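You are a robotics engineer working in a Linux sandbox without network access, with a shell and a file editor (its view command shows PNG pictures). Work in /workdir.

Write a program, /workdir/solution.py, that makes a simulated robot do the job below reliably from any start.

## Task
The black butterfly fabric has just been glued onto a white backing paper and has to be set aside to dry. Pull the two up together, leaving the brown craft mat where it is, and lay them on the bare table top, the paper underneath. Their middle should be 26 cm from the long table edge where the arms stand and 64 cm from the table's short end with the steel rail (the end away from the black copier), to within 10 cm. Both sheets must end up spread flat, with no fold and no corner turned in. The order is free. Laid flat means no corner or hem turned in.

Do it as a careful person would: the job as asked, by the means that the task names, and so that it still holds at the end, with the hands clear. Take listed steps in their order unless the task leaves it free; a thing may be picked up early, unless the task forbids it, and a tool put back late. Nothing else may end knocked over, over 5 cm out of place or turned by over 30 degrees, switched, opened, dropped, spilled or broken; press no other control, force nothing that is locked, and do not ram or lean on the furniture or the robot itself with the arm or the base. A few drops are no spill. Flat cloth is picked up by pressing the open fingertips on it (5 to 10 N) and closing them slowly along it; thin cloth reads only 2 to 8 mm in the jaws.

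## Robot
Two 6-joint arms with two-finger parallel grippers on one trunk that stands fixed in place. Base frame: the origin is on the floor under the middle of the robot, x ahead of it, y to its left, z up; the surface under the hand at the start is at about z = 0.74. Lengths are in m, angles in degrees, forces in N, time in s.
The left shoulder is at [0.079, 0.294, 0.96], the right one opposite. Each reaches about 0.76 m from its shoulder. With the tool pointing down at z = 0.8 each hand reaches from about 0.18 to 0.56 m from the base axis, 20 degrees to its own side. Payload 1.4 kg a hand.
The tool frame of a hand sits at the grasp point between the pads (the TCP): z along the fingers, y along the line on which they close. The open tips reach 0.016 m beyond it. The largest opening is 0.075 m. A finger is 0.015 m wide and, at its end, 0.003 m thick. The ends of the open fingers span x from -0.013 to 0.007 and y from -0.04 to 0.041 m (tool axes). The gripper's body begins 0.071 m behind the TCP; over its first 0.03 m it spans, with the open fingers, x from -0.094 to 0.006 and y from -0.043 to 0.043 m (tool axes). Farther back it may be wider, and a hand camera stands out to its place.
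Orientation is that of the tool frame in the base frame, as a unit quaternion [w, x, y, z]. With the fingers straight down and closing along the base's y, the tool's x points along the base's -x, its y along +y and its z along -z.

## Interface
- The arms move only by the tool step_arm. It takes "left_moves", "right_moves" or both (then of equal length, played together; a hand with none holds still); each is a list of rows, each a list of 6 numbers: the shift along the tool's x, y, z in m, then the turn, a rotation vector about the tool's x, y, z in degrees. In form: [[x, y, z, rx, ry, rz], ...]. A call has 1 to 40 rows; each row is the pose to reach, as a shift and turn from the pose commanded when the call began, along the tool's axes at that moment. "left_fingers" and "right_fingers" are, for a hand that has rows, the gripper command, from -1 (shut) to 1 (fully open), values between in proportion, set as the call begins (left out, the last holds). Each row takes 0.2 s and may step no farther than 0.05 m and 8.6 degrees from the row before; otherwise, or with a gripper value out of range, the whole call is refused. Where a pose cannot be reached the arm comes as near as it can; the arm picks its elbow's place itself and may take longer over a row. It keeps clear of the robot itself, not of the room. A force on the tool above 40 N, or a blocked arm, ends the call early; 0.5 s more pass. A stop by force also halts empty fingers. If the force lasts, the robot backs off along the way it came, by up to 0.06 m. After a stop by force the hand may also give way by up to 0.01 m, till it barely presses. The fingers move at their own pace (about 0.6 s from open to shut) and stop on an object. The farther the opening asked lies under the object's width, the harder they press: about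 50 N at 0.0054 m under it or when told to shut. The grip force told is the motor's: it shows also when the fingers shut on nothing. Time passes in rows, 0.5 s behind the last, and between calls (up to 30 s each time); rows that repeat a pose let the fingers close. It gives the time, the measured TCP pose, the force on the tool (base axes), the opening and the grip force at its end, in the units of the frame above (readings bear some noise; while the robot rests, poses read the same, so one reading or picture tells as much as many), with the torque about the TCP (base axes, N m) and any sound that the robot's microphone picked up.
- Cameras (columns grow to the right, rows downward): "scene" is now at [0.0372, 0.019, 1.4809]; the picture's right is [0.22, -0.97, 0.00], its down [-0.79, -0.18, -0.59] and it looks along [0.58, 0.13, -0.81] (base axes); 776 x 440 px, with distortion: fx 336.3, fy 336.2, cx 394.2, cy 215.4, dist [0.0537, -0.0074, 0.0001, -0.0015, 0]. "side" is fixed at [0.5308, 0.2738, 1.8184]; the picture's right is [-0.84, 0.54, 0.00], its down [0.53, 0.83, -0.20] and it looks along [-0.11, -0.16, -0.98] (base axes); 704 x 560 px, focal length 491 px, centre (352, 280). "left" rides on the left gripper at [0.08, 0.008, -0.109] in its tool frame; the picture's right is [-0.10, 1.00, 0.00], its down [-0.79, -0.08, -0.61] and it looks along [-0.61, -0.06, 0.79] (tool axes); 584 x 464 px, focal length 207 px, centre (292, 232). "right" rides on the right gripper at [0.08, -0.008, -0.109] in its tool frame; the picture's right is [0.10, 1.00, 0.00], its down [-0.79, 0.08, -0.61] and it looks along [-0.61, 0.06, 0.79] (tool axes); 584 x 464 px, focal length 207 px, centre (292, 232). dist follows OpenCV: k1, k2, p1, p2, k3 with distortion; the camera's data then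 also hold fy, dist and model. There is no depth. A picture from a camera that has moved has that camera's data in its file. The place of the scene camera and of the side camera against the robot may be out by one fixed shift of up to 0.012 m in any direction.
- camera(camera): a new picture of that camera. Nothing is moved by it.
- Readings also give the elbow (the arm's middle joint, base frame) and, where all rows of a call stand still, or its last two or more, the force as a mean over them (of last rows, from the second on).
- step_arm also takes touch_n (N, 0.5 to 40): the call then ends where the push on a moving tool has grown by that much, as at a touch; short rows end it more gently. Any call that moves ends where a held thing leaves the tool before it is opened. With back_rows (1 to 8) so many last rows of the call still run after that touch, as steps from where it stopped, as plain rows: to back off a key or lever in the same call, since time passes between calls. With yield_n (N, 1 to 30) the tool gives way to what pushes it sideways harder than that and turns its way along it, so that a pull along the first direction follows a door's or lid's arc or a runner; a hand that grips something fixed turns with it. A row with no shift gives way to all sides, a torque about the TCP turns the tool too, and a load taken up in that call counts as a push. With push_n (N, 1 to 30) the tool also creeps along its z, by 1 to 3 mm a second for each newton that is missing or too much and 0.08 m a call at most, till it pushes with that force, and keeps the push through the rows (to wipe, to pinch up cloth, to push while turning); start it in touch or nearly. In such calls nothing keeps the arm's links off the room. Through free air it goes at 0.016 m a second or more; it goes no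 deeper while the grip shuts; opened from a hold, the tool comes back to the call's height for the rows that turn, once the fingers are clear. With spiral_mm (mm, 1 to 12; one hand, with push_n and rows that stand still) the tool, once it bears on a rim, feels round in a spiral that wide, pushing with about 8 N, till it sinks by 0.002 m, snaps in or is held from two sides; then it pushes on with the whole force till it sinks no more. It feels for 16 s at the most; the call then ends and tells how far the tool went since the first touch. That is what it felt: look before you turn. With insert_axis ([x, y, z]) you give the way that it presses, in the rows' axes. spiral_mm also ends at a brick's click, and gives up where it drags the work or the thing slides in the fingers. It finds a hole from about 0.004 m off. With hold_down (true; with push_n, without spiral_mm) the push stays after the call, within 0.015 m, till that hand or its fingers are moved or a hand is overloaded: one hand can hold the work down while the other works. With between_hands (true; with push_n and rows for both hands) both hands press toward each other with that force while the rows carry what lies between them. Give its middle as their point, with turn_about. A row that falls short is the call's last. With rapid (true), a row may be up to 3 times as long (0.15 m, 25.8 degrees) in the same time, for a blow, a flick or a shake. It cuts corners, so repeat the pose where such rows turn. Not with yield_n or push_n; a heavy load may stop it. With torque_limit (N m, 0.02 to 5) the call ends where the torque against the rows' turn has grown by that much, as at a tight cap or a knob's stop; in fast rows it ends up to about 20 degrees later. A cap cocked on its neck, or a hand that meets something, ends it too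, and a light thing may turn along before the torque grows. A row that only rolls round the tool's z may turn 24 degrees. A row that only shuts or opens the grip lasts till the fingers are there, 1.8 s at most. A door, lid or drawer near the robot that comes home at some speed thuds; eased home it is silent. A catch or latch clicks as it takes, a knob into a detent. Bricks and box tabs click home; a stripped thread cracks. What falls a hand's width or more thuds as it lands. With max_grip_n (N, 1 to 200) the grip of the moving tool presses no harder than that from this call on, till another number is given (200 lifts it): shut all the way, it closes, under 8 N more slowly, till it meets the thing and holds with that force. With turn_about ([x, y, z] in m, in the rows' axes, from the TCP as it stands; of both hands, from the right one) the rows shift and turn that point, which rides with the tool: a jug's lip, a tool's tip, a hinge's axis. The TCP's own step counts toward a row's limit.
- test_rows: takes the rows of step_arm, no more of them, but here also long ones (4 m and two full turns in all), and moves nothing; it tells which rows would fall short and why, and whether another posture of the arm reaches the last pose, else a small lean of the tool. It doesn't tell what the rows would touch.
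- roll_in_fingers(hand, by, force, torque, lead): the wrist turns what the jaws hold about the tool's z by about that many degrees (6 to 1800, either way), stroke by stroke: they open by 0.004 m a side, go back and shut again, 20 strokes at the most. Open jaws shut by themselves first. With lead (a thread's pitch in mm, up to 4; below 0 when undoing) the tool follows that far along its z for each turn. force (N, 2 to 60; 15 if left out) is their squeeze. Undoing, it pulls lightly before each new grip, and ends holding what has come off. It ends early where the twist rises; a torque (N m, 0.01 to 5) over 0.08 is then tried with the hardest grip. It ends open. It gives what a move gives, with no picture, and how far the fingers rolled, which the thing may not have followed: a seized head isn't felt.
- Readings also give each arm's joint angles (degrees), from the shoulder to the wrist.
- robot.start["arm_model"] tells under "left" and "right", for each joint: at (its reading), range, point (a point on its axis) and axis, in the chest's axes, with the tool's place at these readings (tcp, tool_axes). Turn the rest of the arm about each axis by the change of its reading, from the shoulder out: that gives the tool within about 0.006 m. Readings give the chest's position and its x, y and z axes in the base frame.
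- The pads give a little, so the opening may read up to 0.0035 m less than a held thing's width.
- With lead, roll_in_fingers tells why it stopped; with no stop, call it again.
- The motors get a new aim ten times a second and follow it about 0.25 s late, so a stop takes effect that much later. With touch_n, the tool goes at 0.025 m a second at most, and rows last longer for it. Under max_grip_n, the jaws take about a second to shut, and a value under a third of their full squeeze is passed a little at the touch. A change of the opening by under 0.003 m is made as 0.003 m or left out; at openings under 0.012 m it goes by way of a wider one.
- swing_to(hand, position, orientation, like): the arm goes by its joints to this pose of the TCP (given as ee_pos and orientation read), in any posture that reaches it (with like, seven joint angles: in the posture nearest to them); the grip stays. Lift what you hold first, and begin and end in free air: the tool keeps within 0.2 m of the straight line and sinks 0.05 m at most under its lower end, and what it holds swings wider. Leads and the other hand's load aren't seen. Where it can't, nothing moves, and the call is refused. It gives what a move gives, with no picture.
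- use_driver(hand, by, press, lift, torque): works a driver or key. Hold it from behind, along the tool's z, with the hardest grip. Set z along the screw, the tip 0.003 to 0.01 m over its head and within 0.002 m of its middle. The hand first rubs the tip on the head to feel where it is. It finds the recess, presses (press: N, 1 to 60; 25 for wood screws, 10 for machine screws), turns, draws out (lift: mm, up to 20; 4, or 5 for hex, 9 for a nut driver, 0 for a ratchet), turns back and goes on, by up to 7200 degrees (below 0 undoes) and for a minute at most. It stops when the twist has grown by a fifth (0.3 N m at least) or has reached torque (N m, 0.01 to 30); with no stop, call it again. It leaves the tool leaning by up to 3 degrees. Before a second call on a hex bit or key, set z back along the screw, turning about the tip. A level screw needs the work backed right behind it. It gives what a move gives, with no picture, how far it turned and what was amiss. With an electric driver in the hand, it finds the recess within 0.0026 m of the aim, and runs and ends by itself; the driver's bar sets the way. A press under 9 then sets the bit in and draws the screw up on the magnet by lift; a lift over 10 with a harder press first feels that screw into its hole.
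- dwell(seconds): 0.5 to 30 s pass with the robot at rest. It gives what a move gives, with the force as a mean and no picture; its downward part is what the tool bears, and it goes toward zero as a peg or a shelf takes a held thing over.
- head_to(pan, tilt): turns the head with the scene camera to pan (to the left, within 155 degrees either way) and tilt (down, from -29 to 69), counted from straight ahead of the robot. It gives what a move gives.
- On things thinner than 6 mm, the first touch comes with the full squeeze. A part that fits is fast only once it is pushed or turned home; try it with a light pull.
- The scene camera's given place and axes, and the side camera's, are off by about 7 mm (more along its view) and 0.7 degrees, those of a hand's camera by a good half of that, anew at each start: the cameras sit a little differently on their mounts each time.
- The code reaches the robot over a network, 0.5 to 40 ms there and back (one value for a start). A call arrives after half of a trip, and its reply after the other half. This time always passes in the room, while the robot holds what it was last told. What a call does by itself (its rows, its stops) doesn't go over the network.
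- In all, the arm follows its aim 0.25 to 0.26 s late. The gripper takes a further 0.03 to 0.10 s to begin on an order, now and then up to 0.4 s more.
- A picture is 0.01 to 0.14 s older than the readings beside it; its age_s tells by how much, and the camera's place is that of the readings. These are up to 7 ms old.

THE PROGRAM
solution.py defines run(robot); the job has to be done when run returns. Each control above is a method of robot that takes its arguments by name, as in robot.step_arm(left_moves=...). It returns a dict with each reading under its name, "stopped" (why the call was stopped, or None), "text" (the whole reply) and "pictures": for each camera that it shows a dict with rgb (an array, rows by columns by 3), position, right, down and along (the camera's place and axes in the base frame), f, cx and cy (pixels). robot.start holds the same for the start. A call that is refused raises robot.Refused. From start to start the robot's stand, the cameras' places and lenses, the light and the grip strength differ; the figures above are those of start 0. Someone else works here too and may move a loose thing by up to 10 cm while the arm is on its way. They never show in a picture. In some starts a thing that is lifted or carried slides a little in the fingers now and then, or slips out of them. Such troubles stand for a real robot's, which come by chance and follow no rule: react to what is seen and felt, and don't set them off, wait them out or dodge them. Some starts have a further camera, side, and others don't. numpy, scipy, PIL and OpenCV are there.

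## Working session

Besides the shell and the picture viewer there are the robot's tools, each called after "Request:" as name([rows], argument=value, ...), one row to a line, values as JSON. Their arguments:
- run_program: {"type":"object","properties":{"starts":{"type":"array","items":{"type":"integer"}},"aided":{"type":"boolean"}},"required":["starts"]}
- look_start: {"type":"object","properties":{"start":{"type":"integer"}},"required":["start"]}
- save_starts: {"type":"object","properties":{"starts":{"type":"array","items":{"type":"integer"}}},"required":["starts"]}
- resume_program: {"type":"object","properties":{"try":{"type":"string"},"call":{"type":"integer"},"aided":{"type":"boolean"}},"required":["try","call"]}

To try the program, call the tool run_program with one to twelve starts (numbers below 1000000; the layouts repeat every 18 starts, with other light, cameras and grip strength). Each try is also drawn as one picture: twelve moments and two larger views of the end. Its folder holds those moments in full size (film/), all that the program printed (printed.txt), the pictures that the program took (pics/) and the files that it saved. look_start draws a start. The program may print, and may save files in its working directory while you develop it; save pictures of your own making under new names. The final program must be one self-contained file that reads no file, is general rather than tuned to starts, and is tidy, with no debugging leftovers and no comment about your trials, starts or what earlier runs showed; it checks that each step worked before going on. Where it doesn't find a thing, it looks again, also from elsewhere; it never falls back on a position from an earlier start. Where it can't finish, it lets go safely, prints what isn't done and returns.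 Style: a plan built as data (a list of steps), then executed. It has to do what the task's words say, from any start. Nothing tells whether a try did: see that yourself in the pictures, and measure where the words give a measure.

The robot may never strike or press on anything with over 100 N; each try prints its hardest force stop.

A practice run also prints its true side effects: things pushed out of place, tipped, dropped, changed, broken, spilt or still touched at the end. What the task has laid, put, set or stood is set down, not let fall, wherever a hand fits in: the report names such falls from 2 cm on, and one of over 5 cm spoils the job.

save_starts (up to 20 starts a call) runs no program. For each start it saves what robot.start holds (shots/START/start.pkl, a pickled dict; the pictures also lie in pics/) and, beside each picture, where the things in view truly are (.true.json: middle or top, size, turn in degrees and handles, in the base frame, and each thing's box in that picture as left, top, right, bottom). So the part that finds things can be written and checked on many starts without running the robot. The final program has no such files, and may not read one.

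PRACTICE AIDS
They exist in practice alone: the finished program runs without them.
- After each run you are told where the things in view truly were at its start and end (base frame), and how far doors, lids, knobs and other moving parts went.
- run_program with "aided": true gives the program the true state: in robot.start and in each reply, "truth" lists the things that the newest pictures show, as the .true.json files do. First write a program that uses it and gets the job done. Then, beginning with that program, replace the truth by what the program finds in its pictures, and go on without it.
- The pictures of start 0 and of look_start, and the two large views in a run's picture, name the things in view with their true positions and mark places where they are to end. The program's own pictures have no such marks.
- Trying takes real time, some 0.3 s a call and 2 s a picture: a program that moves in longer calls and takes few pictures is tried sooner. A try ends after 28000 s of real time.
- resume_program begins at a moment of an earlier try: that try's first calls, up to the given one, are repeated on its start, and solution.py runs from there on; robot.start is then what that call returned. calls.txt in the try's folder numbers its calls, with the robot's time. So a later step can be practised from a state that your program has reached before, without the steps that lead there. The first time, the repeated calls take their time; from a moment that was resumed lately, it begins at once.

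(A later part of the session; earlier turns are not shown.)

Request:
run_program(starts=[3,6,9,12,15,0], aided=true)

```text
start 3: the program ran to its end; ended at 49 s after 55 calls; force stops 0; side effects: none; picture: runs/013_start3/film.png
truly, at the start (base frame, m): backing paper middle [0.41, -0.216, 0.74], its own corners [[0.567, -0.042, 0.74], [0.253, -0.042, 0.74], [0.253, -0.39, 0.74], [0.567, -0.39, 0.74]], 100% lying open; craft table gluing end top [0.51, 0.26, 0.74], turned -180.0 degrees; butterfly fabric middle [0.41, -0.213, 0.741], its own corners [[0.567, -0.042, 0.741], [0.253, -0.042, 0.741], [0.253, -0.384, 0.741], [0.567, -0.384, 0.741]], 100% lying open; craft mat middle [0.438, -0.205, 0.74], its own corners [[0.623, 0.048, 0.74], [0.245, 0.042, 0.74], [0.253, -0.458, 0.74], [0.631, -0.452, 0.74]], 100% lying open
truly, at the end (base frame, m): backing paper middle [0.522, 0.234, 0.742], its own corners [[0.647, 0.431, 0.746], [0.342, 0.377, 0.766], [0.396, 0.037, 0.741], [0.706, 0.089, 0.74]], 100% lying open; craft table gluing end top [0.51, 0.26, 0.74], turned -180.0 degrees; butterfly fabric middle [0.522, 0.237, 0.742], its own corners [[0.647, 0.431, 0.747], [0.342, 0.377, 0.766], [0.395, 0.042, 0.741], [0.705, 0.094, 0.741]], 100% lying open; craft mat middle [0.438, -0.205, 0.74], its own corners [[0.625, 0.048, 0.74], [0.247, 0.043, 0.74], [0.252, -0.457, 0.74], [0.63, -0.452, 0.74]], 100% lying open; drying rack middle [0.485, 0.685, 0.751], turned -180.0 degrees; glue spreader middle [0.674, -0.338, 0.744], turned -172.0 degrees; plastic spoon middle [0.412, -0.59, 0.746], turned 23.0 degrees; square acrylic block middle [0.448, -0.586, 0.744], turned -153.0 degrees; daisy trim strand middle [0.569, -0.534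, 0.755], turned -9.0 degrees; stirring stick middle [0.571, -0.528, 0.742], turned -154.0 degrees; wiping sponge middle [0.8, 0.65, 0.754]; measuring spoon middle [0.535, -0.567, 0.747], turned -39.0 degrees; lace daisy middle [0.589, -0.537, 0.75], turned to -0.0 degrees (shut -100.0, open 100.0); lace daisy middle [0.61, -0.539, 0.75], turned to -0.0 degrees (shut -100.0, open 100.0); lace daisy middle [0.63, -0.541, 0.75], turned to 0.0 degrees (shut -100.0, open 100.0); long acrylic block middle [0.31, -0.649, 0.746], turned -166.0 degrees
truly, parts that move: lace daisy turns from -100 (shut) to 100 (open) degrees: -0 at the start, -0 to -0 on the way, -0 at the end; lace daisy turns from -100 (shut) to 100 (open) degrees: -0 at the start, -0 to -0 on the way, -0 at the end; lace daisy turns from -100 (shut) to 100 (open) degrees: -0 at the start, -0 to -0 on the way, -0 at the end; lace daisy turns from -100 (shut) to 100 (open) degrees: 0 at the start, 0 to 0 on the way, 0 at the end; lace daisy turns from -100 (shut) to 100 (open) degrees: 0 at the start, 0 to 0 on the way, 0 at the end; lace daisy turns from -100 (shut) to 100 (open) degrees: -0 at the start, -0 to -0 on the way, -0 at the end; lace daisy turns from -100 (shut) to 100 (open) degrees: 0 at the start, 0 to 0 on the way, 0 at the end; lace daisy turns from -100 (shut) to 100 (open) degrees: -0 at the start, -0 to -0 on the way, -0 at the end
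.647, 0.415, 0.812], [0.353, 0.324, 0.86], [0.388, 0.043, 0.74], [0.698, 0.094, 0.74]] top 0.86 open 0.9
    T carry butterfly fabric [0.516, 0.236, 0.759] [[0.647, 0.415, 0.813], [0.353, 0.324, 0.86], [0.387, 0.049, 0.741], [0.697, 0.099, 0.741]] top 0.86 open 0.9
    T carry craft mat [0.438, -0.205, 0.74] [[0.625, 0.048, 0.74], [0.247, 0.043, 0.74], [0.252, -0.457, 0.74], [0.63, -0.452, 0.74]] top 0.74 open 1.0
## lower t=45.5 stop=None
     left p=[0.486, 0.4087, 0.7766] z=[0.309, -0.769, -0.559] y=[-0.209, 0.519, -0.829] F=[-4.0, -5.0, 2.1] M=[0.0, -0.06, 0.0] w=0.0014 g=52.5
     right p=[0.3513, -0.2464, 0.8997] z=[0.004, -0.0, -1.0] y=[-0.711, 0.704, -0.003] F=[4.2, 0.5, -0.1] M=[0.0, -0.07, 0.04] w=0.0619 g=0.0 ["left joints allow a turn about the tool's z of: [100.0, -140.0]"]
    T lower backing paper [0.524, 0.236, 0.744] [[0.653, 0.427, 0.767], [0.35, 0.371, 0.79], [0.393, 0.042, 0.74], [0.704, 0.087, 0.74]] top 0.79 open 0.99
    T lower butterfly fabric [0.523, 0.238, 0.744] [[0.653, 0.427, 0.767], [0.35, 0.371, 0.791], [0.393, 0.047, 0.741], [0.703, 0.093, 0.741]] top 0.791 open 0.99
    T lower craft mat [0.438, -0.205, 0.74] [[0.625, 0.048, 0.74], [0.247, 0.043, 0.74], [0.252, -0.457, 0.74], [0.63, -0.452, 0.74]] top 0.74 open 1.0
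## open t=47.1 stop=None
     left p=[0.4843, 0.4044, 0.772] z=[0.305, -0.771, -0.559] y=[-0.229, 0.511, -0.829] F=[4.5, 4.6, -3.3] M=[0.01, -0.03, -0.01] w=0.0197 g=0.1
     right p=[0.3513, -0.2464, 0.8997] z=[0.004, -0.0, -1.0] y=[-0.711, 0.704, -0.003] F=[3.7, 1.0, -1.2] M=[-0.02, -0.05, 0.04] w=0.0619 g=0.0 ["left joints allow a turn about the tool's z of: [100.0, -140.0]"]
## out t=48.8 stop=None
     left p=[0.4664, 0.4577, 0.8224] z=[0.314, -0.767, -0.559] y=[-0.215, 0.516, -0.829] F=[-4.7, -6.4, 0.9] M=[-0.02, -0.06, 0.05] w=0.0194 g=0.0
     right p=[0.3513, -0.2464, 0.8997] z=[0.004, -0.0, -1.0] y=[-0.711, 0.704, -0.003] F=[3.0, 0.6, -0.6] M=[0.01, -0.06, 0.01] w=0.0619 g=0.0 ["left joints allow a turn about the tool's z of: [90.0, -150.0]"]
    T end backing paper [0.522, 0.234, 0.742] [[0.647, 0.431, 0.746], [0.342, 0.377, 0.766], [0.396, 0.037, 0.741], [0.706, 0.089, 0.74]] top 0.766 open 1.0
    T end butterfly fabric [0.522, 0.237, 0.742] [[0.647, 0.431, 0.747], [0.342, 0.377, 0.766], [0.395, 0.042, 0.741], [0.705, 0.094, 0.741]] top 0.766 open 1.0
    T end craft mat [0.438, -0.205, 0.74] [[0.625, 0.048, 0.74], [0.247, 0.043, 0.74], [0.252, -0.457, 0.74], [0.63, -0.452, 0.74]] top 0.74 open 1.0

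start 6: the program ran to its end; ended at 46 s after 53 calls; force stops 0; side effects: none; picture: runs/013_start6/film.png
truly, at the start (base frame, m): backing paper middle [0.41, -0.216, 0.74], its own corners [[0.567, -0.042, 0.74], [0.253, -0.042, 0.74], [0.253, -0.39, 0.74], [0.567, -0.39, 0.74]], 100% lying open; craft table gluing end top [0.51, 0.26, 0.74], turned 180.0 degrees; butterfly fabric middle [0.41, -0.213, 0.741], its own corners [[0.567, -0.042, 0.741], [0.253, -0.042, 0.741], [0.253, -0.384, 0.741], [0.567, -0.384, 0.741]], 100% lying open; craft mat middle [0.438, -0.205, 0.74], its own corners [[0.623, 0.048, 0.74], [0.245, 0.042, 0.74], [0.253, -0.458, 0.74], [0.631, -0.452, 0.74]], 100% lying open
truly, at the end (base frame, m): backing paper middle [0.441, -0.045, 0.74], its own corners [[0.6, 0.127, 0.74], [0.286, 0.131, 0.74], [0.282, -0.217, 0.74], [0.596, -0.221, 0.74]], 100% lying open; craft table gluing end top [0.51, 0.26, 0.74], turned 180.0 degrees; butterfly fabric middle [0.441, -0.042, 0.741], its own corners [[0.6, 0.127, 0.741], [0.286, 0.131, 0.741], [0.282, -0.211, 0.741], [0.596, -0.215, 0.741]], 100% lying open; craft mat middle [0.439, -0.205, 0.74], its own corners [[0.626, 0.047, 0.74], [0.248, 0.043, 0.74], [0.252, -0.457, 0.74], [0.63, -0.453, 0.74]], 100% lying open; drying rack middle [0.485, 0.685, 0.751], turned 180.0 degrees; glue spreader middle [0.673, -0.338, 0.744], turned -172.0 degrees; wiping sponge middle [0.8, 0.65, 0.754]; daisy trim strand middle [0.568, -0.534, 0.755], turned -9.0 degrees; plastic spoon middle [0.412, -0.591, 0.746], turned 23.0 degrees; square acrylic block middle [0.448, -0.586, 0.744], turned -153.0 degrees; stirring stick middle [0.571, -0.528, 0.742], turned -154.0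 degrees; measuring spoon middle [0.535, -0.567, 0.747], turned -39.0 degrees; lace daisy middle [0.589, -0.537, 0.75], turned to -0.0 degrees (shut -100.0, open 100.0); lace daisy middle [0.61, -0.539, 0.75], turned to -0.0 degrees (shut -100.0, open 100.0); lace daisy middle [0.395, -0.634, 0.75], turned to 0.0 degrees (shut -100.0, open 100.0); lace daisy middle [0.63, -0.542, 0.75], turned to 0.0 degrees (shut -100.0, open 100.0)
truly, parts that move: lace daisy turns from -100 (shut) to 100 (open) degrees: -0 at the start, -0 to -0 on the way, -0 at the end; lace daisy turns from -100 (shut) to 100 (open) degrees: -0 at the start, -0 to -0 on the way, -0 at the end; lace daisy turns from -100 (shut) to 100 (open) degrees: -0 at the start, -0 to -0 on the way, -0 at the end; lace daisy turns from -100 (shut) to 100 (open) degrees: 0 at the start, 0 to 0 on the way, 0 at the end; lace daisy turns from -100 (shut) to 100 (open) degrees: 0 at the start, 0 to 0 on the way, 0 at the end; lace daisy turns from -100 (shut) to 100 (open) degrees: -0 at the start, -0 to -0 on the way, -0 at the end; lace daisy turns from -100 (shut) to 100 (open) degrees: -0 at the start, -0 to -0 on the way, -0 at the end; lace daisy turns from -100 (shut) to 100 (open) degrees: -0 at the start, -0 to -0 on the way, -0 at the end
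74] [[0.6, 0.127, 0.74], [0.286, 0.131, 0.74], [0.282, -0.217, 0.74], [0.596, -0.221, 0.74]] top 0.74 open 1.0
    T carry butterfly fabric [0.441, -0.042, 0.741] [[0.6, 0.127, 0.741], [0.286, 0.131, 0.741], [0.282, -0.211, 0.741], [0.596, -0.215, 0.741]] top 0.741 open 1.0
    T carry craft mat [0.439, -0.205, 0.74] [[0.626, 0.047, 0.74], [0.248, 0.043, 0.74], [0.252, -0.457, 0.74], [0.63, -0.453, 0.74]] top 0.74 open 1.0
## lower t=42.8 stop=None
     left p=[0.4877, 0.4078, 0.7759] z=[0.312, -0.767, -0.56] y=[-0.208, 0.52, -0.828] F=[-4.6, -3.8, 1.5] M=[-0.05, 0.0, 0.01] w=0.0 g=41.6
     right p=[0.3581, -0.2445, 0.9007] z=[0.018, 0.029, -0.999] y=[-0.724, 0.689, 0.007] F=[2.5, 1.2, -0.2] M=[0.1, -0.01, -0.02] w=0.0629 g=0.0 ["left joints allow a turn about the tool's z of: [100.0, -140.0]"]
    T lower backing paper [0.441, -0.045, 0.74] [[0.6, 0.127, 0.74], [0.286, 0.131, 0.74], [0.282, -0.217, 0.74], [0.596, -0.221, 0.74]] top 0.74 open 1.0
    T lower butterfly fabric [0.441, -0.042, 0.741] [[0.6, 0.127, 0.741], [0.286, 0.131, 0.741], [0.282, -0.211, 0.741], [0.596, -0.215, 0.741]] top 0.741 open 1.0
    T lower craft mat [0.439, -0.205, 0.74] [[0.626, 0.047, 0.74], [0.248, 0.043, 0.74], [0.252, -0.457, 0.74], [0.63, -0.453, 0.74]] top 0.74 open 1.0
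## open t=44.3 stop=None
     left p=[0.4875, 0.4055, 0.7755] z=[0.308, -0.768, -0.561] y=[-0.212, 0.519, -0.828] F=[1.6, 1.6, -0.8] M=[0.01, -0.07, -0.02] w=0.02 g=0.0
     right p=[0.358, -0.2445, 0.9007] z=[0.018, 0.029, -0.999] y=[-0.724, 0.689, 0.007] F=[4.2, 0.3, 0.9] M=[0.06, -0.03, 0.04] w=0.0629 g=0.1 ["left joints allow a turn about the tool's z of: [100.0, -140.0]"]
## out t=46.0 stop=None
     left p=[0.4671, 0.4583, 0.821] z=[0.315, -0.766, -0.56] y=[-0.208, 0.52, -0.828] F=[-2.3, -3.7, 1.1] M=[-0.06, -0.03, 0.04] w=0.02 g=0.1
     right p=[0.358, -0.2446, 0.9007] z=[0.018, 0.029, -0.999] y=[-0.724, 0.689, 0.007] F=[3.5, 2.2, -0.7] M=[0.04, -0.03, 0.01] w=0.0629 g=0.1 ["left joints allow a turn about the tool's z of: [90.0, -150.0]"]
    T end backing paper [0.441, -0.045, 0.74] [[0.6, 0.127, 0.74], [0.286, 0.131, 0.74], [0.282, -0.217, 0.74], [0.596, -0.221, 0.74]] top 0.74 open 1.0
    T end butterfly fabric [0.441, -0.042, 0.741] [[0.6, 0.127, 0.741], [0.286, 0.131, 0.741], [0.282, -0.211, 0.741], [0.596, -0.215, 0.741]] top 0.741 open 1.0
    T end craft mat [0.439, -0.205, 0.74] [[0.626, 0.047, 0.74], [0.248, 0.043, 0.74], [0.252, -0.457, 0.74], [0.63, -0.453, 0.74]] top 0.74 open 1.0

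start 9: the program ran to its end; ended at 48 s after 54 calls; force stops 0; side effects: none; picture: runs/013_start9/film.png
truly, at the start (base frame, m): backing paper middle [0.41, -0.216, 0.74], its own corners [[0.567, -0.042, 0.74], [0.253, -0.042, 0.74], [0.253, -0.39, 0.74], [0.567, -0.39, 0.74]], 100% lying open; craft table gluing end top [0.51, 0.26, 0.74], turned 180.0 degrees; butterfly fabric middle [0.41, -0.213, 0.741], its own corners [[0.567, -0.042, 0.741], [0.253, -0.042, 0.741], [0.253, -0.384, 0.741], [0.567, -0.384, 0.741]], 100% lying open; craft mat middle [0.438, -0.205, 0.74], its own corners [[0.623, 0.048, 0.74], [0.245, 0.042, 0.74], [0.253, -0.458, 0.74], [0.631, -0.452, 0.74]], 100% lying open
truly, at the end (base frame, m): backing paper middle [0.514, 0.238, 0.741], its own corners [[0.649, 0.429, 0.741], [0.338, 0.393, 0.744], [0.378, 0.047, 0.74], [0.69, 0.084, 0.74]], 100% lying open; craft table gluing end top [0.51, 0.26, 0.74], turned 180.0 degrees; butterfly fabric middle [0.513, 0.241, 0.741], its own corners [[0.649, 0.429, 0.741], [0.338, 0.393, 0.745], [0.377, 0.053, 0.741], [0.689, 0.089, 0.741]], 100% lying open; craft mat middle [0.439, -0.205, 0.74], its own corners [[0.626, 0.047, 0.74], [0.248, 0.043, 0.74], [0.252, -0.457, 0.74], [0.63, -0.453, 0.74]], 100% lying open; drying rack middle [0.485, 0.685, 0.751], turned 180.0 degrees; glue spreader middle [0.673, -0.338, 0.744], turned -172.0 degrees; plastic spoon middle [0.412, -0.591, 0.746], turned 23.0 degrees; square acrylic block middle [0.448, -0.586, 0.744], turned -153.0 degrees; wiping sponge middle [0.8, 0.65, 0.754]; stirring stick middle [0.571, -0.528, 0.742], turned -154.0 degrees; measuring spoon middle [0.535, -0.567, 0.747], turned -39.0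 degrees; lace daisy middle [0.589, -0.537, 0.75], turned to -0.0 degrees (shut -100.0, open 100.0); lace daisy middle [0.61, -0.539, 0.75], turned to -0.0 degrees (shut -100.0, open 100.0); lace daisy middle [0.63, -0.542, 0.75], turned to 0.0 degrees (shut -100.0, open 100.0)
truly, parts that move: lace daisy turns from -100 (shut) to 100 (open) degrees: -0 at the start, -0 to -0 on the way, -0 at the end; lace daisy turns from -100 (shut) to 100 (open) degrees: 0 at the start, 0 to 0 on the way, 0 at the end; lace daisy turns from -100 (shut) to 100 (open) degrees: -0 at the start, -0 to -0 on the way, -0 at the end; lace daisy turns from -100 (shut) to 100 (open) degrees: -0 at the start, -0 to -0 on the way, -0 at the end; lace daisy turns from -100 (shut) to 100 (open) degrees: 0 at the start, 0 to 0 on the way, 0 at the end; lace daisy turns from -100 (shut) to 100 (open) degrees: -0 at the start, -0 to -0 on the way, -0 at the end; lace daisy turns from -100 (shut) to 100 (open) degrees: -0 at the start, -0 to -0 on the way, -0 at the end; lace daisy turns from -100 (shut) to 100 (open) degrees: -0 at the start, -0 to -0 on the way, -0 at the end
, 0.813], [0.335, 0.364, 0.831], [0.371, 0.048, 0.74], [0.683, 0.087, 0.74]] top 0.836 open 0.94
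    T carry butterfly fabric [0.506, 0.237, 0.758] [[0.642, 0.412, 0.813], [0.335, 0.364, 0.831], [0.371, 0.054, 0.741], [0.682, 0.093, 0.741]] top 0.836 open 0.93
    T carry craft mat [0.439, -0.205, 0.74] [[0.626, 0.047, 0.74], [0.248, 0.043, 0.74], [0.252, -0.457, 0.74], [0.63, -0.453, 0.74]] top 0.74 open 1.0
## lower t=44.6 stop=None
     left p=[0.4868, 0.4088, 0.7783] z=[0.312, -0.763, -0.566] y=[-0.206, 0.527, -0.825] F=[-4.9, -4.5, 2.2] M=[0.0, -0.07, 0.03] w=0.0016 g=54.5
     right p=[0.3502, -0.2446, 0.9052] z=[0.024, 0.014, -1.0] y=[-0.709, 0.705, -0.007] F=[3.3, 1.5, -0.5] M=[0.07, -0.02, -0.01] w=0.0614 g=0.1 ["left joints allow a turn about the tool's z of: [100.0, -140.0]"]
    T lower backing paper [0.514, 0.238, 0.743] [[0.649, 0.425, 0.767], [0.339, 0.39, 0.763], [0.378, 0.048, 0.74], [0.69, 0.084, 0.74]] top 0.774 open 1.0
    T lower butterfly fabric [0.514, 0.241, 0.744] [[0.649, 0.425, 0.767], [0.339, 0.389, 0.763], [0.377, 0.053, 0.741], [0.689, 0.089, 0.741]] top 0.774 open 1.0
    T lower craft mat [0.439, -0.205, 0.74] [[0.626, 0.047, 0.74], [0.248, 0.043, 0.74], [0.252, -0.457, 0.74], [0.63, -0.453, 0.74]] top 0.74 open 1.0
## open t=46.2 stop=None
     left p=[0.4863, 0.406, 0.7783] z=[0.303, -0.765, -0.568] y=[-0.222, 0.523, -0.823] F=[4.2, 4.5, -1.2] M=[-0.06, -0.02, -0.04] w=0.0205 g=0.0
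     right p=[0.3501, -0.2446, 0.9052] z=[0.024, 0.014, -1.0] y=[-0.709, 0.705, -0.007] F=[3.6, 1.5, -1.2] M=[0.03, -0.04, -0.01] w=0.0614 g=0.0 ["left joints allow a turn about the tool's z of: [100.0, -140.0]"]
## out t=47.9 stop=None
     left p=[0.4673, 0.4572, 0.8256] z=[0.312, -0.763, -0.566] y=[-0.213, 0.524, -0.825] F=[-6.3, -6.7, 0.4] M=[-0.04, -0.07, 0.05] w=0.0205 g=0.1
     right p=[0.3501, -0.2447, 0.9052] z=[0.024, 0.014, -1.0] y=[-0.709, 0.705, -0.007] F=[2.8, 1.3, 0.6] M=[0.02, 0.03, -0.02] w=0.0614 g=0.0 ["left joints allow a turn about the tool's z of: [90.0, -150.0]"]
    T end backing paper [0.514, 0.238, 0.741] [[0.649, 0.429, 0.741], [0.338, 0.393, 0.744], [0.378, 0.047, 0.74], [0.69, 0.084, 0.74]] top 0.753 open 1.0
    T end butterfly fabric [0.513, 0.241, 0.741] [[0.649, 0.429, 0.741], [0.338, 0.393, 0.745], [0.377, 0.053, 0.741], [0.689, 0.089, 0.741]] top 0.754 open 1.0
    T end craft mat [0.439, -0.205, 0.74] [[0.626, 0.047, 0.74], [0.248, 0.043, 0.74], [0.252, -0.457, 0.74], [0.63, -0.453, 0.74]] top 0.74 open 1.0

start 12: the program ran to its end; ended at 50 s after 56 calls; force stops 0; side effects: none; picture: runs/013_start12/film.png
truly, at the start (base frame, m): backing paper middle [0.41, -0.216, 0.74], its own corners [[0.567, -0.042, 0.74], [0.253, -0.042, 0.74], [0.253, -0.39, 0.74], [0.567, -0.39, 0.74]], 100% lying open; craft table gluing end top [0.51, 0.26, 0.74], turned 180.0 degrees; butterfly fabric middle [0.41, -0.213, 0.741], its own corners [[0.567, -0.042, 0.741], [0.253, -0.042, 0.741], [0.253, -0.384, 0.741], [0.567, -0.384, 0.741]], 100% lying open; craft mat middle [0.438, -0.205, 0.74], its own corners [[0.623, 0.048, 0.74], [0.245, 0.042, 0.74], [0.253, -0.458, 0.74], [0.631, -0.452, 0.74]], 100%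 lying open; glue spreader middle [0.673, -0.338, 0.744], turned -172.0 degrees
truly, at the end (base frame, m): backing paper middle [0.506, 0.241, 0.743], its own corners [[0.642, 0.429, 0.76], [0.336, 0.395, 0.765], [0.369, 0.052, 0.74], [0.681, 0.085, 0.74]], 100% lying open; craft table gluing end top [0.51, 0.26, 0.74], turned 180.0 degrees; butterfly fabric middle [0.506, 0.244, 0.743], its own corners [[0.642, 0.429, 0.76], [0.336, 0.395, 0.766], [0.368, 0.057, 0.741], [0.68, 0.091, 0.741]], 100% lying open; craft mat middle [0.439, -0.205, 0.74], its own corners [[0.625, 0.047, 0.74], [0.247, 0.043, 0.74], [0.253, -0.457, 0.74], [0.631, -0.453, 0.74]], 100% lying open; drying rack middle [0.485, 0.685, 0.751], turned 180.0 degrees; glue spreader middle [0.673, -0.338, 0.744], turned -172.0 degrees; plastic spoon middle [0.412, -0.591, 0.746], turned 23.0 degrees; square acrylic block middle [0.448, -0.586, 0.744], turned -153.0 degrees; daisy trim strand middle [0.568, -0.534, 0.755], turned -9.0 degrees; stirring stick middle [0.571, -0.528, 0.742], turned -154.0 degrees; wiping sponge middle [0.8, 0.65, 0.754]; measuring spoon middle [0.535, -0.567, 0.747], turned -39.0 degrees; lace daisy middle [0.589, -0.537, 0.75], turned to -0.0 degrees (shut -100.0, open 100.0); lace daisy middle [0.61, -0.539, 0.75], turned to -0.0 degrees (shut -100.0, open 100.0); lace daisy middle [0.395, -0.634, 0.75], turned to 0.0 degrees (shut -100.0, open 100.0); lace daisy middle [0.382, -0.65, 0.75], turned to 0.0 degrees (shut -100.0, open 100.0)
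truly, parts that move: lace daisy turns from -100 (shut) to 100 (open) degrees: -0 at the start, -0 to -0 on the way, -0 at the end; lace daisy turns from -100 (shut) to 100 (open) degrees: -0 at the start, -0 to -0 on the way, -0 at the end; lace daisy turns from -100 (shut) to 100 (open) degrees: -0 at the start, -0 to -0 on the way, -0 at the end; lace daisy turns from -100 (shut) to 100 (open) degrees: 0 at the start, 0 to 0 on the way, 0 at the end; lace daisy turns from -100 (shut) to 100 (open) degrees: 0 at the start, 0 to 0 on the way, 0 at the end; lace daisy turns from -100 (shut) to 100 (open) degrees: -0 at the start, -0 to -0 on the way, -0 at the end; lace daisy turns from -100 (shut) to 100 (open) degrees: -0 at the start, -0 to -0 on the way, -0 at the end; lace daisy turns from -100 (shut) to 100 (open) degrees: 0 at the start, 0 to 0 on the way, 0 at the end
6] [[0.638, 0.413, 0.816], [0.337, 0.388, 0.795], [0.364, 0.05, 0.74], [0.676, 0.088, 0.74]] top 0.832 open 0.94
    T carry butterfly fabric [0.501, 0.239, 0.761] [[0.638, 0.413, 0.816], [0.337, 0.388, 0.795], [0.364, 0.056, 0.741], [0.675, 0.093, 0.741]] top 0.832 open 0.94
    T carry craft mat [0.439, -0.205, 0.74] [[0.625, 0.047, 0.74], [0.247, 0.043, 0.74], [0.253, -0.457, 0.74], [0.631, -0.453, 0.74]] top 0.74 open 1.0
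## lower t=46.2 stop=None
     left p=[0.4864, 0.4076, 0.7766] z=[0.313, -0.765, -0.562] y=[-0.21, 0.522, -0.827] F=[-4.0, -4.2, 1.4] M=[0.0, -0.03, -0.02] w=0.0017 g=56.2
     right p=[0.3531, -0.2462, 0.902] z=[0.019, 0.012, -1.0] y=[-0.714, 0.7, -0.005] F=[2.6, 1.7, 0.3] M=[0.07, -0.01, 0.03] w=0.0619 g=0.0 ["left joints allow a turn about the tool's z of: [100.0, -140.0]"]
    T lower backing paper [0.506, 0.241, 0.744] [[0.642, 0.427, 0.771], [0.335, 0.396, 0.753], [0.369, 0.052, 0.74], [0.681, 0.085, 0.74]] top 0.771 open 1.0
    T lower butterfly fabric [0.506, 0.243, 0.744] [[0.642, 0.426, 0.771], [0.335, 0.396, 0.754], [0.368, 0.057, 0.741], [0.68, 0.091, 0.741]] top 0.771 open 1.0
    T lower craft mat [0.439, -0.205, 0.74] [[0.625, 0.047, 0.74], [0.247, 0.043, 0.74], [0.253, -0.457, 0.74], [0.631, -0.453, 0.74]] top 0.74 open 1.0
## open t=47.8 stop=None
     left p=[0.4841, 0.4037, 0.7747] z=[0.304, -0.77, -0.56] y=[-0.229, 0.512, -0.828] F=[3.0, 2.7, -1.5] M=[0.0, -0.01, -0.04] w=0.0197 g=0.0
     right p=[0.3531, -0.2463, 0.902] z=[0.019, 0.012, -1.0] y=[-0.714, 0.7, -0.005] F=[1.9, 1.2, -0.9] M=[0.02, -0.03, 0.03] w=0.0619 g=0.0 ["left joints allow a turn about the tool's z of: [100.0, -140.0]"]
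## out t=49.6 stop=None
     left p=[0.467, 0.4565, 0.8239] z=[0.317, -0.767, -0.558] y=[-0.216, 0.515, -0.83] F=[-7.4, -8.5, 1.7] M=[-0.02, -0.06, 0.03] w=0.0197 g=0.1
     right p=[0.353, -0.2463, 0.902] z=[0.019, 0.012, -1.0] y=[-0.714, 0.7, -0.005] F=[2.2, 1.6, 0.0] M=[0.06, -0.04, 0.02] w=0.0619 g=0.1 ["left joints allow a turn about the tool's z of: [90.0, -150.0]"]
    T end backing paper [0.506, 0.241, 0.743] [[0.642, 0.429, 0.76], [0.336, 0.395, 0.765], [0.369, 0.052, 0.74], [0.681, 0.085, 0.74]] top 0.766 open 1.0
    T end butterfly fabric [0.506, 0.244, 0.743] [[0.642, 0.429, 0.76], [0.336, 0.395, 0.766], [0.368, 0.057, 0.741], [0.68, 0.091, 0.741]] top 0.768 open 1.0
    T end craft mat [0.439, -0.205, 0.74] [[0.625, 0.047, 0.74], [0.247, 0.043, 0.74], [0.253, -0.457, 0.74], [0.631, -0.453, 0.74]] top 0.74 open 1.0

start 15: the program ran to its end; ended at 46 s after 53 calls; force stops 0; side effects: none; picture: runs/013_start15/film.png
truly, at the start (base frame, m): backing paper middle [0.41, -0.216, 0.74], its own corners [[0.567, -0.042, 0.74], [0.253, -0.042, 0.74], [0.253, -0.39, 0.74], [0.567, -0.39, 0.74]], 100% lying open; craft table gluing end top [0.51, 0.26, 0.74], turned 180.0 degrees; butterfly fabric middle [0.41, -0.213, 0.741], its own corners [[0.567, -0.042, 0.741], [0.253, -0.042, 0.741], [0.253, -0.384, 0.741], [0.567, -0.384, 0.741]], 100% lying open; craft mat middle [0.438, -0.205, 0.74], its own corners [[0.623, 0.048, 0.74], [0.245, 0.042, 0.74], [0.253, -0.458, 0.74], [0.631, -0.452, 0.74]], 100% lying open
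truly, at the end (base frame, m): backing paper middle [0.417, -0.054, 0.74], its own corners [[0.599, 0.094, 0.74], [0.288, 0.142, 0.74], [0.235, -0.202, 0.74], [0.545, -0.25, 0.74]], 100% lying open; craft table gluing end top [0.51, 0.26, 0.74], turned 180.0 degrees; butterfly fabric middle [0.417, -0.051, 0.741], its own corners [[0.599, 0.094, 0.741], [0.288, 0.142, 0.741], [0.236, -0.196, 0.741], [0.546, -0.244, 0.741]], 100% lying open; craft mat middle [0.439, -0.205, 0.74], its own corners [[0.625, 0.047, 0.74], [0.247, 0.043, 0.74], [0.252, -0.457, 0.74], [0.63, -0.453, 0.74]], 100% lying open; drying rack middle [0.485, 0.685, 0.751], turned 180.0 degrees; glue spreader middle [0.673, -0.338, 0.744], turned -172.0 degrees; plastic spoon middle [0.412, -0.591, 0.746], turned 23.0 degrees; wiping sponge middle [0.8, 0.65, 0.754]; square acrylic block middle [0.448, -0.586, 0.744], turned -153.0 degrees; daisy trim strand middle [0.568, -0.534, 0.755], turned -9.0 degrees; stirring stick middle [0.571, -0.528, 0.742], turned -154.0 degrees; measuring spoon middle [0.535, -0.567, 0.747], turned -39.0 degrees; lace daisy middle [0.589, -0.537, 0.75], turned to -0.0 degrees (shut -100.0, open 100.0); lace daisy middle [0.61, -0.539, 0.75], turned to -0.0 degrees (shut -100.0, open 100.0); lace daisy middle [0.395, -0.634, 0.75], turned to 0.0 degrees (shut -100.0, open 100.0); lace daisy middle [0.63, -0.542, 0.75], turned to 0.0 degrees (shut -100.0, open 100.0)
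truly, parts that move: lace daisy turns from -100 (shut) to 100 (open) degrees: -0 at the start, -0 to -0 on the way, -0 at the end; lace daisy turns from -100 (shut) to 100 (open) degrees: -0 at the start, -0 to -0 on the way, -0 at the end; lace daisy turns from -100 (shut) to 100 (open) degrees: -0 at the start, -0 to -0 on the way, -0 at the end; lace daisy turns from -100 (shut) to 100 (open) degrees: 0 at the start, 0 to 0 on the way, 0 at the end; lace daisy turns from -100 (shut) to 100 (open) degrees: 0 at the start, 0 to 0 on the way, 0 at the end; lace daisy turns from -100 (shut) to 100 (open) degrees: -0 at the start, -0 to -0 on the way, -0 at the end; lace daisy turns from -100 (shut) to 100 (open) degrees: 0 at the start, 0 to 0 on the way, 0 at the end; lace daisy turns from -100 (shut) to 100 (open) degrees: -0 at the start, -0 to -0 on the way, -0 at the end
 [[0.599, 0.094, 0.74], [0.288, 0.142, 0.74], [0.235, -0.202, 0.74], [0.545, -0.25, 0.74]] top 0.742 open 1.0
    T carry butterfly fabric [0.417, -0.051, 0.741] [[0.599, 0.094, 0.741], [0.288, 0.142, 0.741], [0.236, -0.196, 0.741], [0.546, -0.244, 0.741]] top 0.742 open 1.0
    T carry craft mat [0.439, -0.205, 0.74] [[0.625, 0.047, 0.74], [0.247, 0.043, 0.74], [0.252, -0.457, 0.74], [0.63, -0.453, 0.74]] top 0.74 open 1.0
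## lower t=42.5 stop=None
     left p=[0.4856, 0.4073, 0.7766] z=[0.309, -0.757, -0.575] y=[-0.216, 0.533, -0.818] F=[-3.9, -3.9, 1.5] M=[-0.05, 0.0, 0.05] w=0.0 g=44.9
     right p=[0.3523, -0.2454, 0.9022] z=[0.009, 0.01, -1.0] y=[-0.714, 0.7, 0.001] F=[2.1, 0.7, -0.9] M=[0.03, -0.01, -0.06] w=0.06 g=0.1 ["left joints allow a turn about the tool's z of: [100.0, -140.0]"]
    T lower backing paper [0.417, -0.054, 0.74] [[0.599, 0.094, 0.74], [0.288, 0.142, 0.74], [0.235, -0.202, 0.74], [0.545, -0.25, 0.74]] top 0.742 open 1.0
    T lower butterfly fabric [0.417, -0.051, 0.741] [[0.599, 0.094, 0.741], [0.288, 0.142, 0.741], [0.236, -0.196, 0.741], [0.546, -0.244, 0.741]] top 0.742 open 1.0
    T lower craft mat [0.439, -0.205, 0.74] [[0.625, 0.047, 0.74], [0.247, 0.043, 0.74], [0.252, -0.457, 0.74], [0.63, -0.453, 0.74]] top 0.74 open 1.0
## open t=44.0 stop=None
     left p=[0.4863, 0.4056, 0.7767] z=[0.304, -0.76, -0.575] y=[-0.218, 0.532, -0.818] F=[2.7, 2.8, -2.1] M=[0.0, -0.03, 0.01] w=0.0199 g=0.1
     right p=[0.3523, -0.2454, 0.9022] z=[0.009, 0.01, -1.0] y=[-0.714, 0.7, 0.001] F=[2.5, 0.8, -0.2] M=[0.03, -0.02, -0.05] w=0.06 g=0.1 ["left joints allow a turn about the tool's z of: [100.0, -130.0]"]
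## out t=45.7 stop=None
     left p=[0.4664, 0.4571, 0.8237] z=[0.312, -0.755, -0.576] y=[-0.214, 0.535, -0.817] F=[-1.1, -2.3, -0.2] M=[0.01, -0.08, 0.04] w=0.0199 g=0.1
     right p=[0.3524, -0.2454, 0.9023] z=[0.009, 0.01, -1.0] y=[-0.714, 0.7, 0.001] F=[1.5, 0.8, -0.8] M=[0.06, -0.02, -0.03] w=0.06 g=0.0 ["left joints allow a turn about the tool's z of: [90.0, -150.0]"]
    T end backing paper [0.417, -0.054, 0.74] [[0.599, 0.094, 0.74], [0.288, 0.142, 0.74], [0.235, -0.202, 0.74], [0.545, -0.25, 0.74]] top 0.742 open 1.0
    T end butterfly fabric [0.417, -0.051, 0.741] [[0.599, 0.094, 0.741], [0.288, 0.142, 0.741], [0.236, -0.196, 0.741], [0.546, -0.244, 0.741]] top 0.742 open 1.0
    T end craft mat [0.439, -0.205, 0.74] [[0.625, 0.047, 0.74], [0.247, 0.043, 0.74], [0.252, -0.457, 0.74], [0.63, -0.453, 0.74]] top 0.74 open 1.0

start 0: the program ran to its end; ended at 47 s after 54 calls; force stops 0; side effects: none; picture: runs/013_start0/film.png
truly, at the start (base frame, m): backing paper middle [0.41, -0.216, 0.74], its own corners [[0.567, -0.042, 0.74], [0.253, -0.042, 0.74], [0.253, -0.39, 0.74], [0.567, -0.39, 0.74]], 100% lying open; craft table gluing end top [0.51, 0.26, 0.74], turned 180.0 degrees; butterfly fabric middle [0.41, -0.213, 0.741], its own corners [[0.567, -0.042, 0.741], [0.253, -0.042, 0.741], [0.253, -0.384, 0.741], [0.567, -0.384, 0.741]], 100% lying open; craft mat middle [0.438, -0.205, 0.74], its own corners [[0.623, 0.048, 0.74], [0.245, 0.042, 0.74], [0.253, -0.458, 0.74], [0.631, -0.452, 0.74]], 100% lying open
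truly, at the end (base frame, m): backing paper middle [0.449, -0.038, 0.741], its own corners [[0.593, 0.146, 0.74], [0.281, 0.125, 0.74], [0.304, -0.222, 0.74], [0.617, -0.201, 0.74]], 100% lying open; craft table gluing end top [0.51, 0.26, 0.74], turned 180.0 degrees; butterfly fabric middle [0.449, -0.036, 0.741], its own corners [[0.593, 0.146, 0.741], [0.284, 0.124, 0.741], [0.303, -0.216, 0.741], [0.617, -0.195, 0.741]], 100% lying open; craft mat middle [0.439, -0.205, 0.74], its own corners [[0.626, 0.047, 0.74], [0.248, 0.043, 0.74], [0.252, -0.457, 0.74], [0.63, -0.453, 0.74]], 100% lying open; drying rack middle [0.485, 0.685, 0.751], turned 180.0 degrees; glue spreader middle [0.673, -0.338, 0.744], turned -172.0 degrees; plastic spoon middle [0.412, -0.591, 0.746], turned 23.0 degrees; square acrylic block middle [0.448, -0.586, 0.744], turned -153.0 degrees; daisy trim strand middle [0.568, -0.534, 0.755], turned -9.0 degrees; stirring stick middle [0.571, -0.528, 0.742], turned -154.0 degrees; wiping sponge middle [0.8, 0.65, 0.754]; measuring spoon middle [0.535, -0.567, 0.747], turned -39.0 degrees; lace daisy middle [0.589, -0.537, 0.75], turned to -0.0 degrees (shut -100.0, open 100.0); lace daisy middle [0.395, -0.634, 0.75], turned to 0.0 degrees (shut -100.0, open 100.0); lace daisy middle [0.61, -0.539, 0.75], turned to -0.0 degrees (shut -100.0, open 100.0); long acrylic block middle [0.31, -0.649, 0.746], turned -166.0 degrees
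truly, parts that move: lace daisy turns from -100 (shut) to 100 (open) degrees: 0 at the start, 0 to 0 on the way, 0 at the end; lace daisy turns from -100 (shut) to 100 (open) degrees: -0 at the start, -0 to -0 on the way, -0 at the end; lace daisy turns from -100 (shut) to 100 (open) degrees: 0 at the start, 0 to 0 on the way, 0 at the end; lace daisy turns from -100 (shut) to 100 (open) degrees: -0 at the start, -0 to -0 on the way, -0 at the end; lace daisy turns from -100 (shut) to 100 (open) degrees: -0 at the start, -0 to -0 on the way, -0 at the end; lace daisy turns from -100 (shut) to 100 (open) degrees: 0 at the start, 0 to 0 on the way, 0 at the end; lace daisy turns from -100 (shut) to 100 (open) degrees: 0 at the start, 0 to 0 on the way, 0 at the end; lace daisy turns from -100 (shut) to 100 (open) degrees: 0 at the start, 0 to 0 on the way, 0 at the end
146, 0.74], [0.281, 0.125, 0.74], [0.304, -0.222, 0.74], [0.617, -0.201, 0.74]] top 0.745 open 1.0
    T carry butterfly fabric [0.449, -0.036, 0.741] [[0.593, 0.146, 0.741], [0.284, 0.124, 0.741], [0.303, -0.216, 0.741], [0.617, -0.195, 0.741]] top 0.747 open 1.0
    T carry craft mat [0.439, -0.205, 0.74] [[0.626, 0.047, 0.74], [0.248, 0.043, 0.74], [0.252, -0.457, 0.74], [0.63, -0.453, 0.74]] top 0.74 open 1.0
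## lower t=43.8 stop=None
     left p=[0.4859, 0.4075, 0.7768] z=[0.309, -0.766, -0.564] y=[-0.208, 0.524, -0.826] F=[-4.0, -3.5, 1.7] M=[-0.04, -0.02, 0.03] w=0.0 g=38.6
     right p=[0.3505, -0.2457, 0.9026] z=[0.018, 0.01, -1.0] y=[-0.709, 0.705, -0.006] F=[4.0, 3.0, 0.0] M=[0.04, 0.04, 0.01] w=0.065 g=0.2 ["left joints allow a turn about the tool's z of: [100.0, -140.0]"]
    T lower backing paper [0.449, -0.038, 0.741] [[0.593, 0.146, 0.74], [0.281, 0.125, 0.74], [0.304, -0.222, 0.74], [0.617, -0.201, 0.74]] top 0.745 open 1.0
    T lower butterfly fabric [0.449, -0.036, 0.741] [[0.593, 0.146, 0.741], [0.284, 0.124, 0.741], [0.303, -0.216, 0.741], [0.617, -0.195, 0.741]] top 0.747 open 1.0
    T lower craft mat [0.439, -0.205, 0.74] [[0.626, 0.047, 0.74], [0.248, 0.043, 0.74], [0.252, -0.457, 0.74], [0.63, -0.453, 0.74]] top 0.74 open 1.0
## open t=45.3 stop=None
     left p=[0.4863, 0.405, 0.7768] z=[0.307, -0.767, -0.564] y=[-0.215, 0.521, -0.826] F=[2.7, 3.2, -0.6] M=[-0.02, -0.01, -0.01] w=0.02 g=0.1
     right p=[0.3504, -0.2458, 0.9025] z=[0.018, 0.01, -1.0] y=[-0.709, 0.705, -0.006] F=[2.8, 0.7, 0.4] M=[-0.02, -0.05, -0.02] w=0.065 g=0.0 ["left joints allow a turn about the tool's z of: [100.0, -140.0]"]
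## out t=47.0 stop=None
     left p=[0.4671, 0.4573, 0.8227] z=[0.314, -0.764, -0.563] y=[-0.207, 0.524, -0.826] F=[-1.4, -1.2, 0.2] M=[-0.03, -0.05, 0.07] w=0.02 g=0.1
     right p=[0.3504, -0.2459, 0.9025] z=[0.018, 0.01, -1.0] y=[-0.709, 0.705, -0.006] F=[1.9, 1.2, 0.2] M=[0.0, 0.01, -0.02] w=0.065 g=0.1 ["left joints allow a turn about the tool's z of: [90.0, -150.0]"]
    T end backing paper [0.449, -0.038, 0.741] [[0.593, 0.146, 0.74], [0.281, 0.125, 0.74], [0.304, -0.222, 0.74], [0.617, -0.201, 0.74]] top 0.745 open 1.0
    T end butterfly fabric [0.449, -0.036, 0.741] [[0.593, 0.146, 0.741], [0.284, 0.124, 0.741], [0.303, -0.216, 0.741], [0.617, -0.195, 0.741]] top 0.747 open 1.0
    T end craft mat [0.439, -0.205, 0.74] [[0.626, 0.047, 0.74], [0.248, 0.043, 0.74], [0.252, -0.457, 0.74], [0.63, -0.453, 0.74]] top 0.74 open 1.0
```

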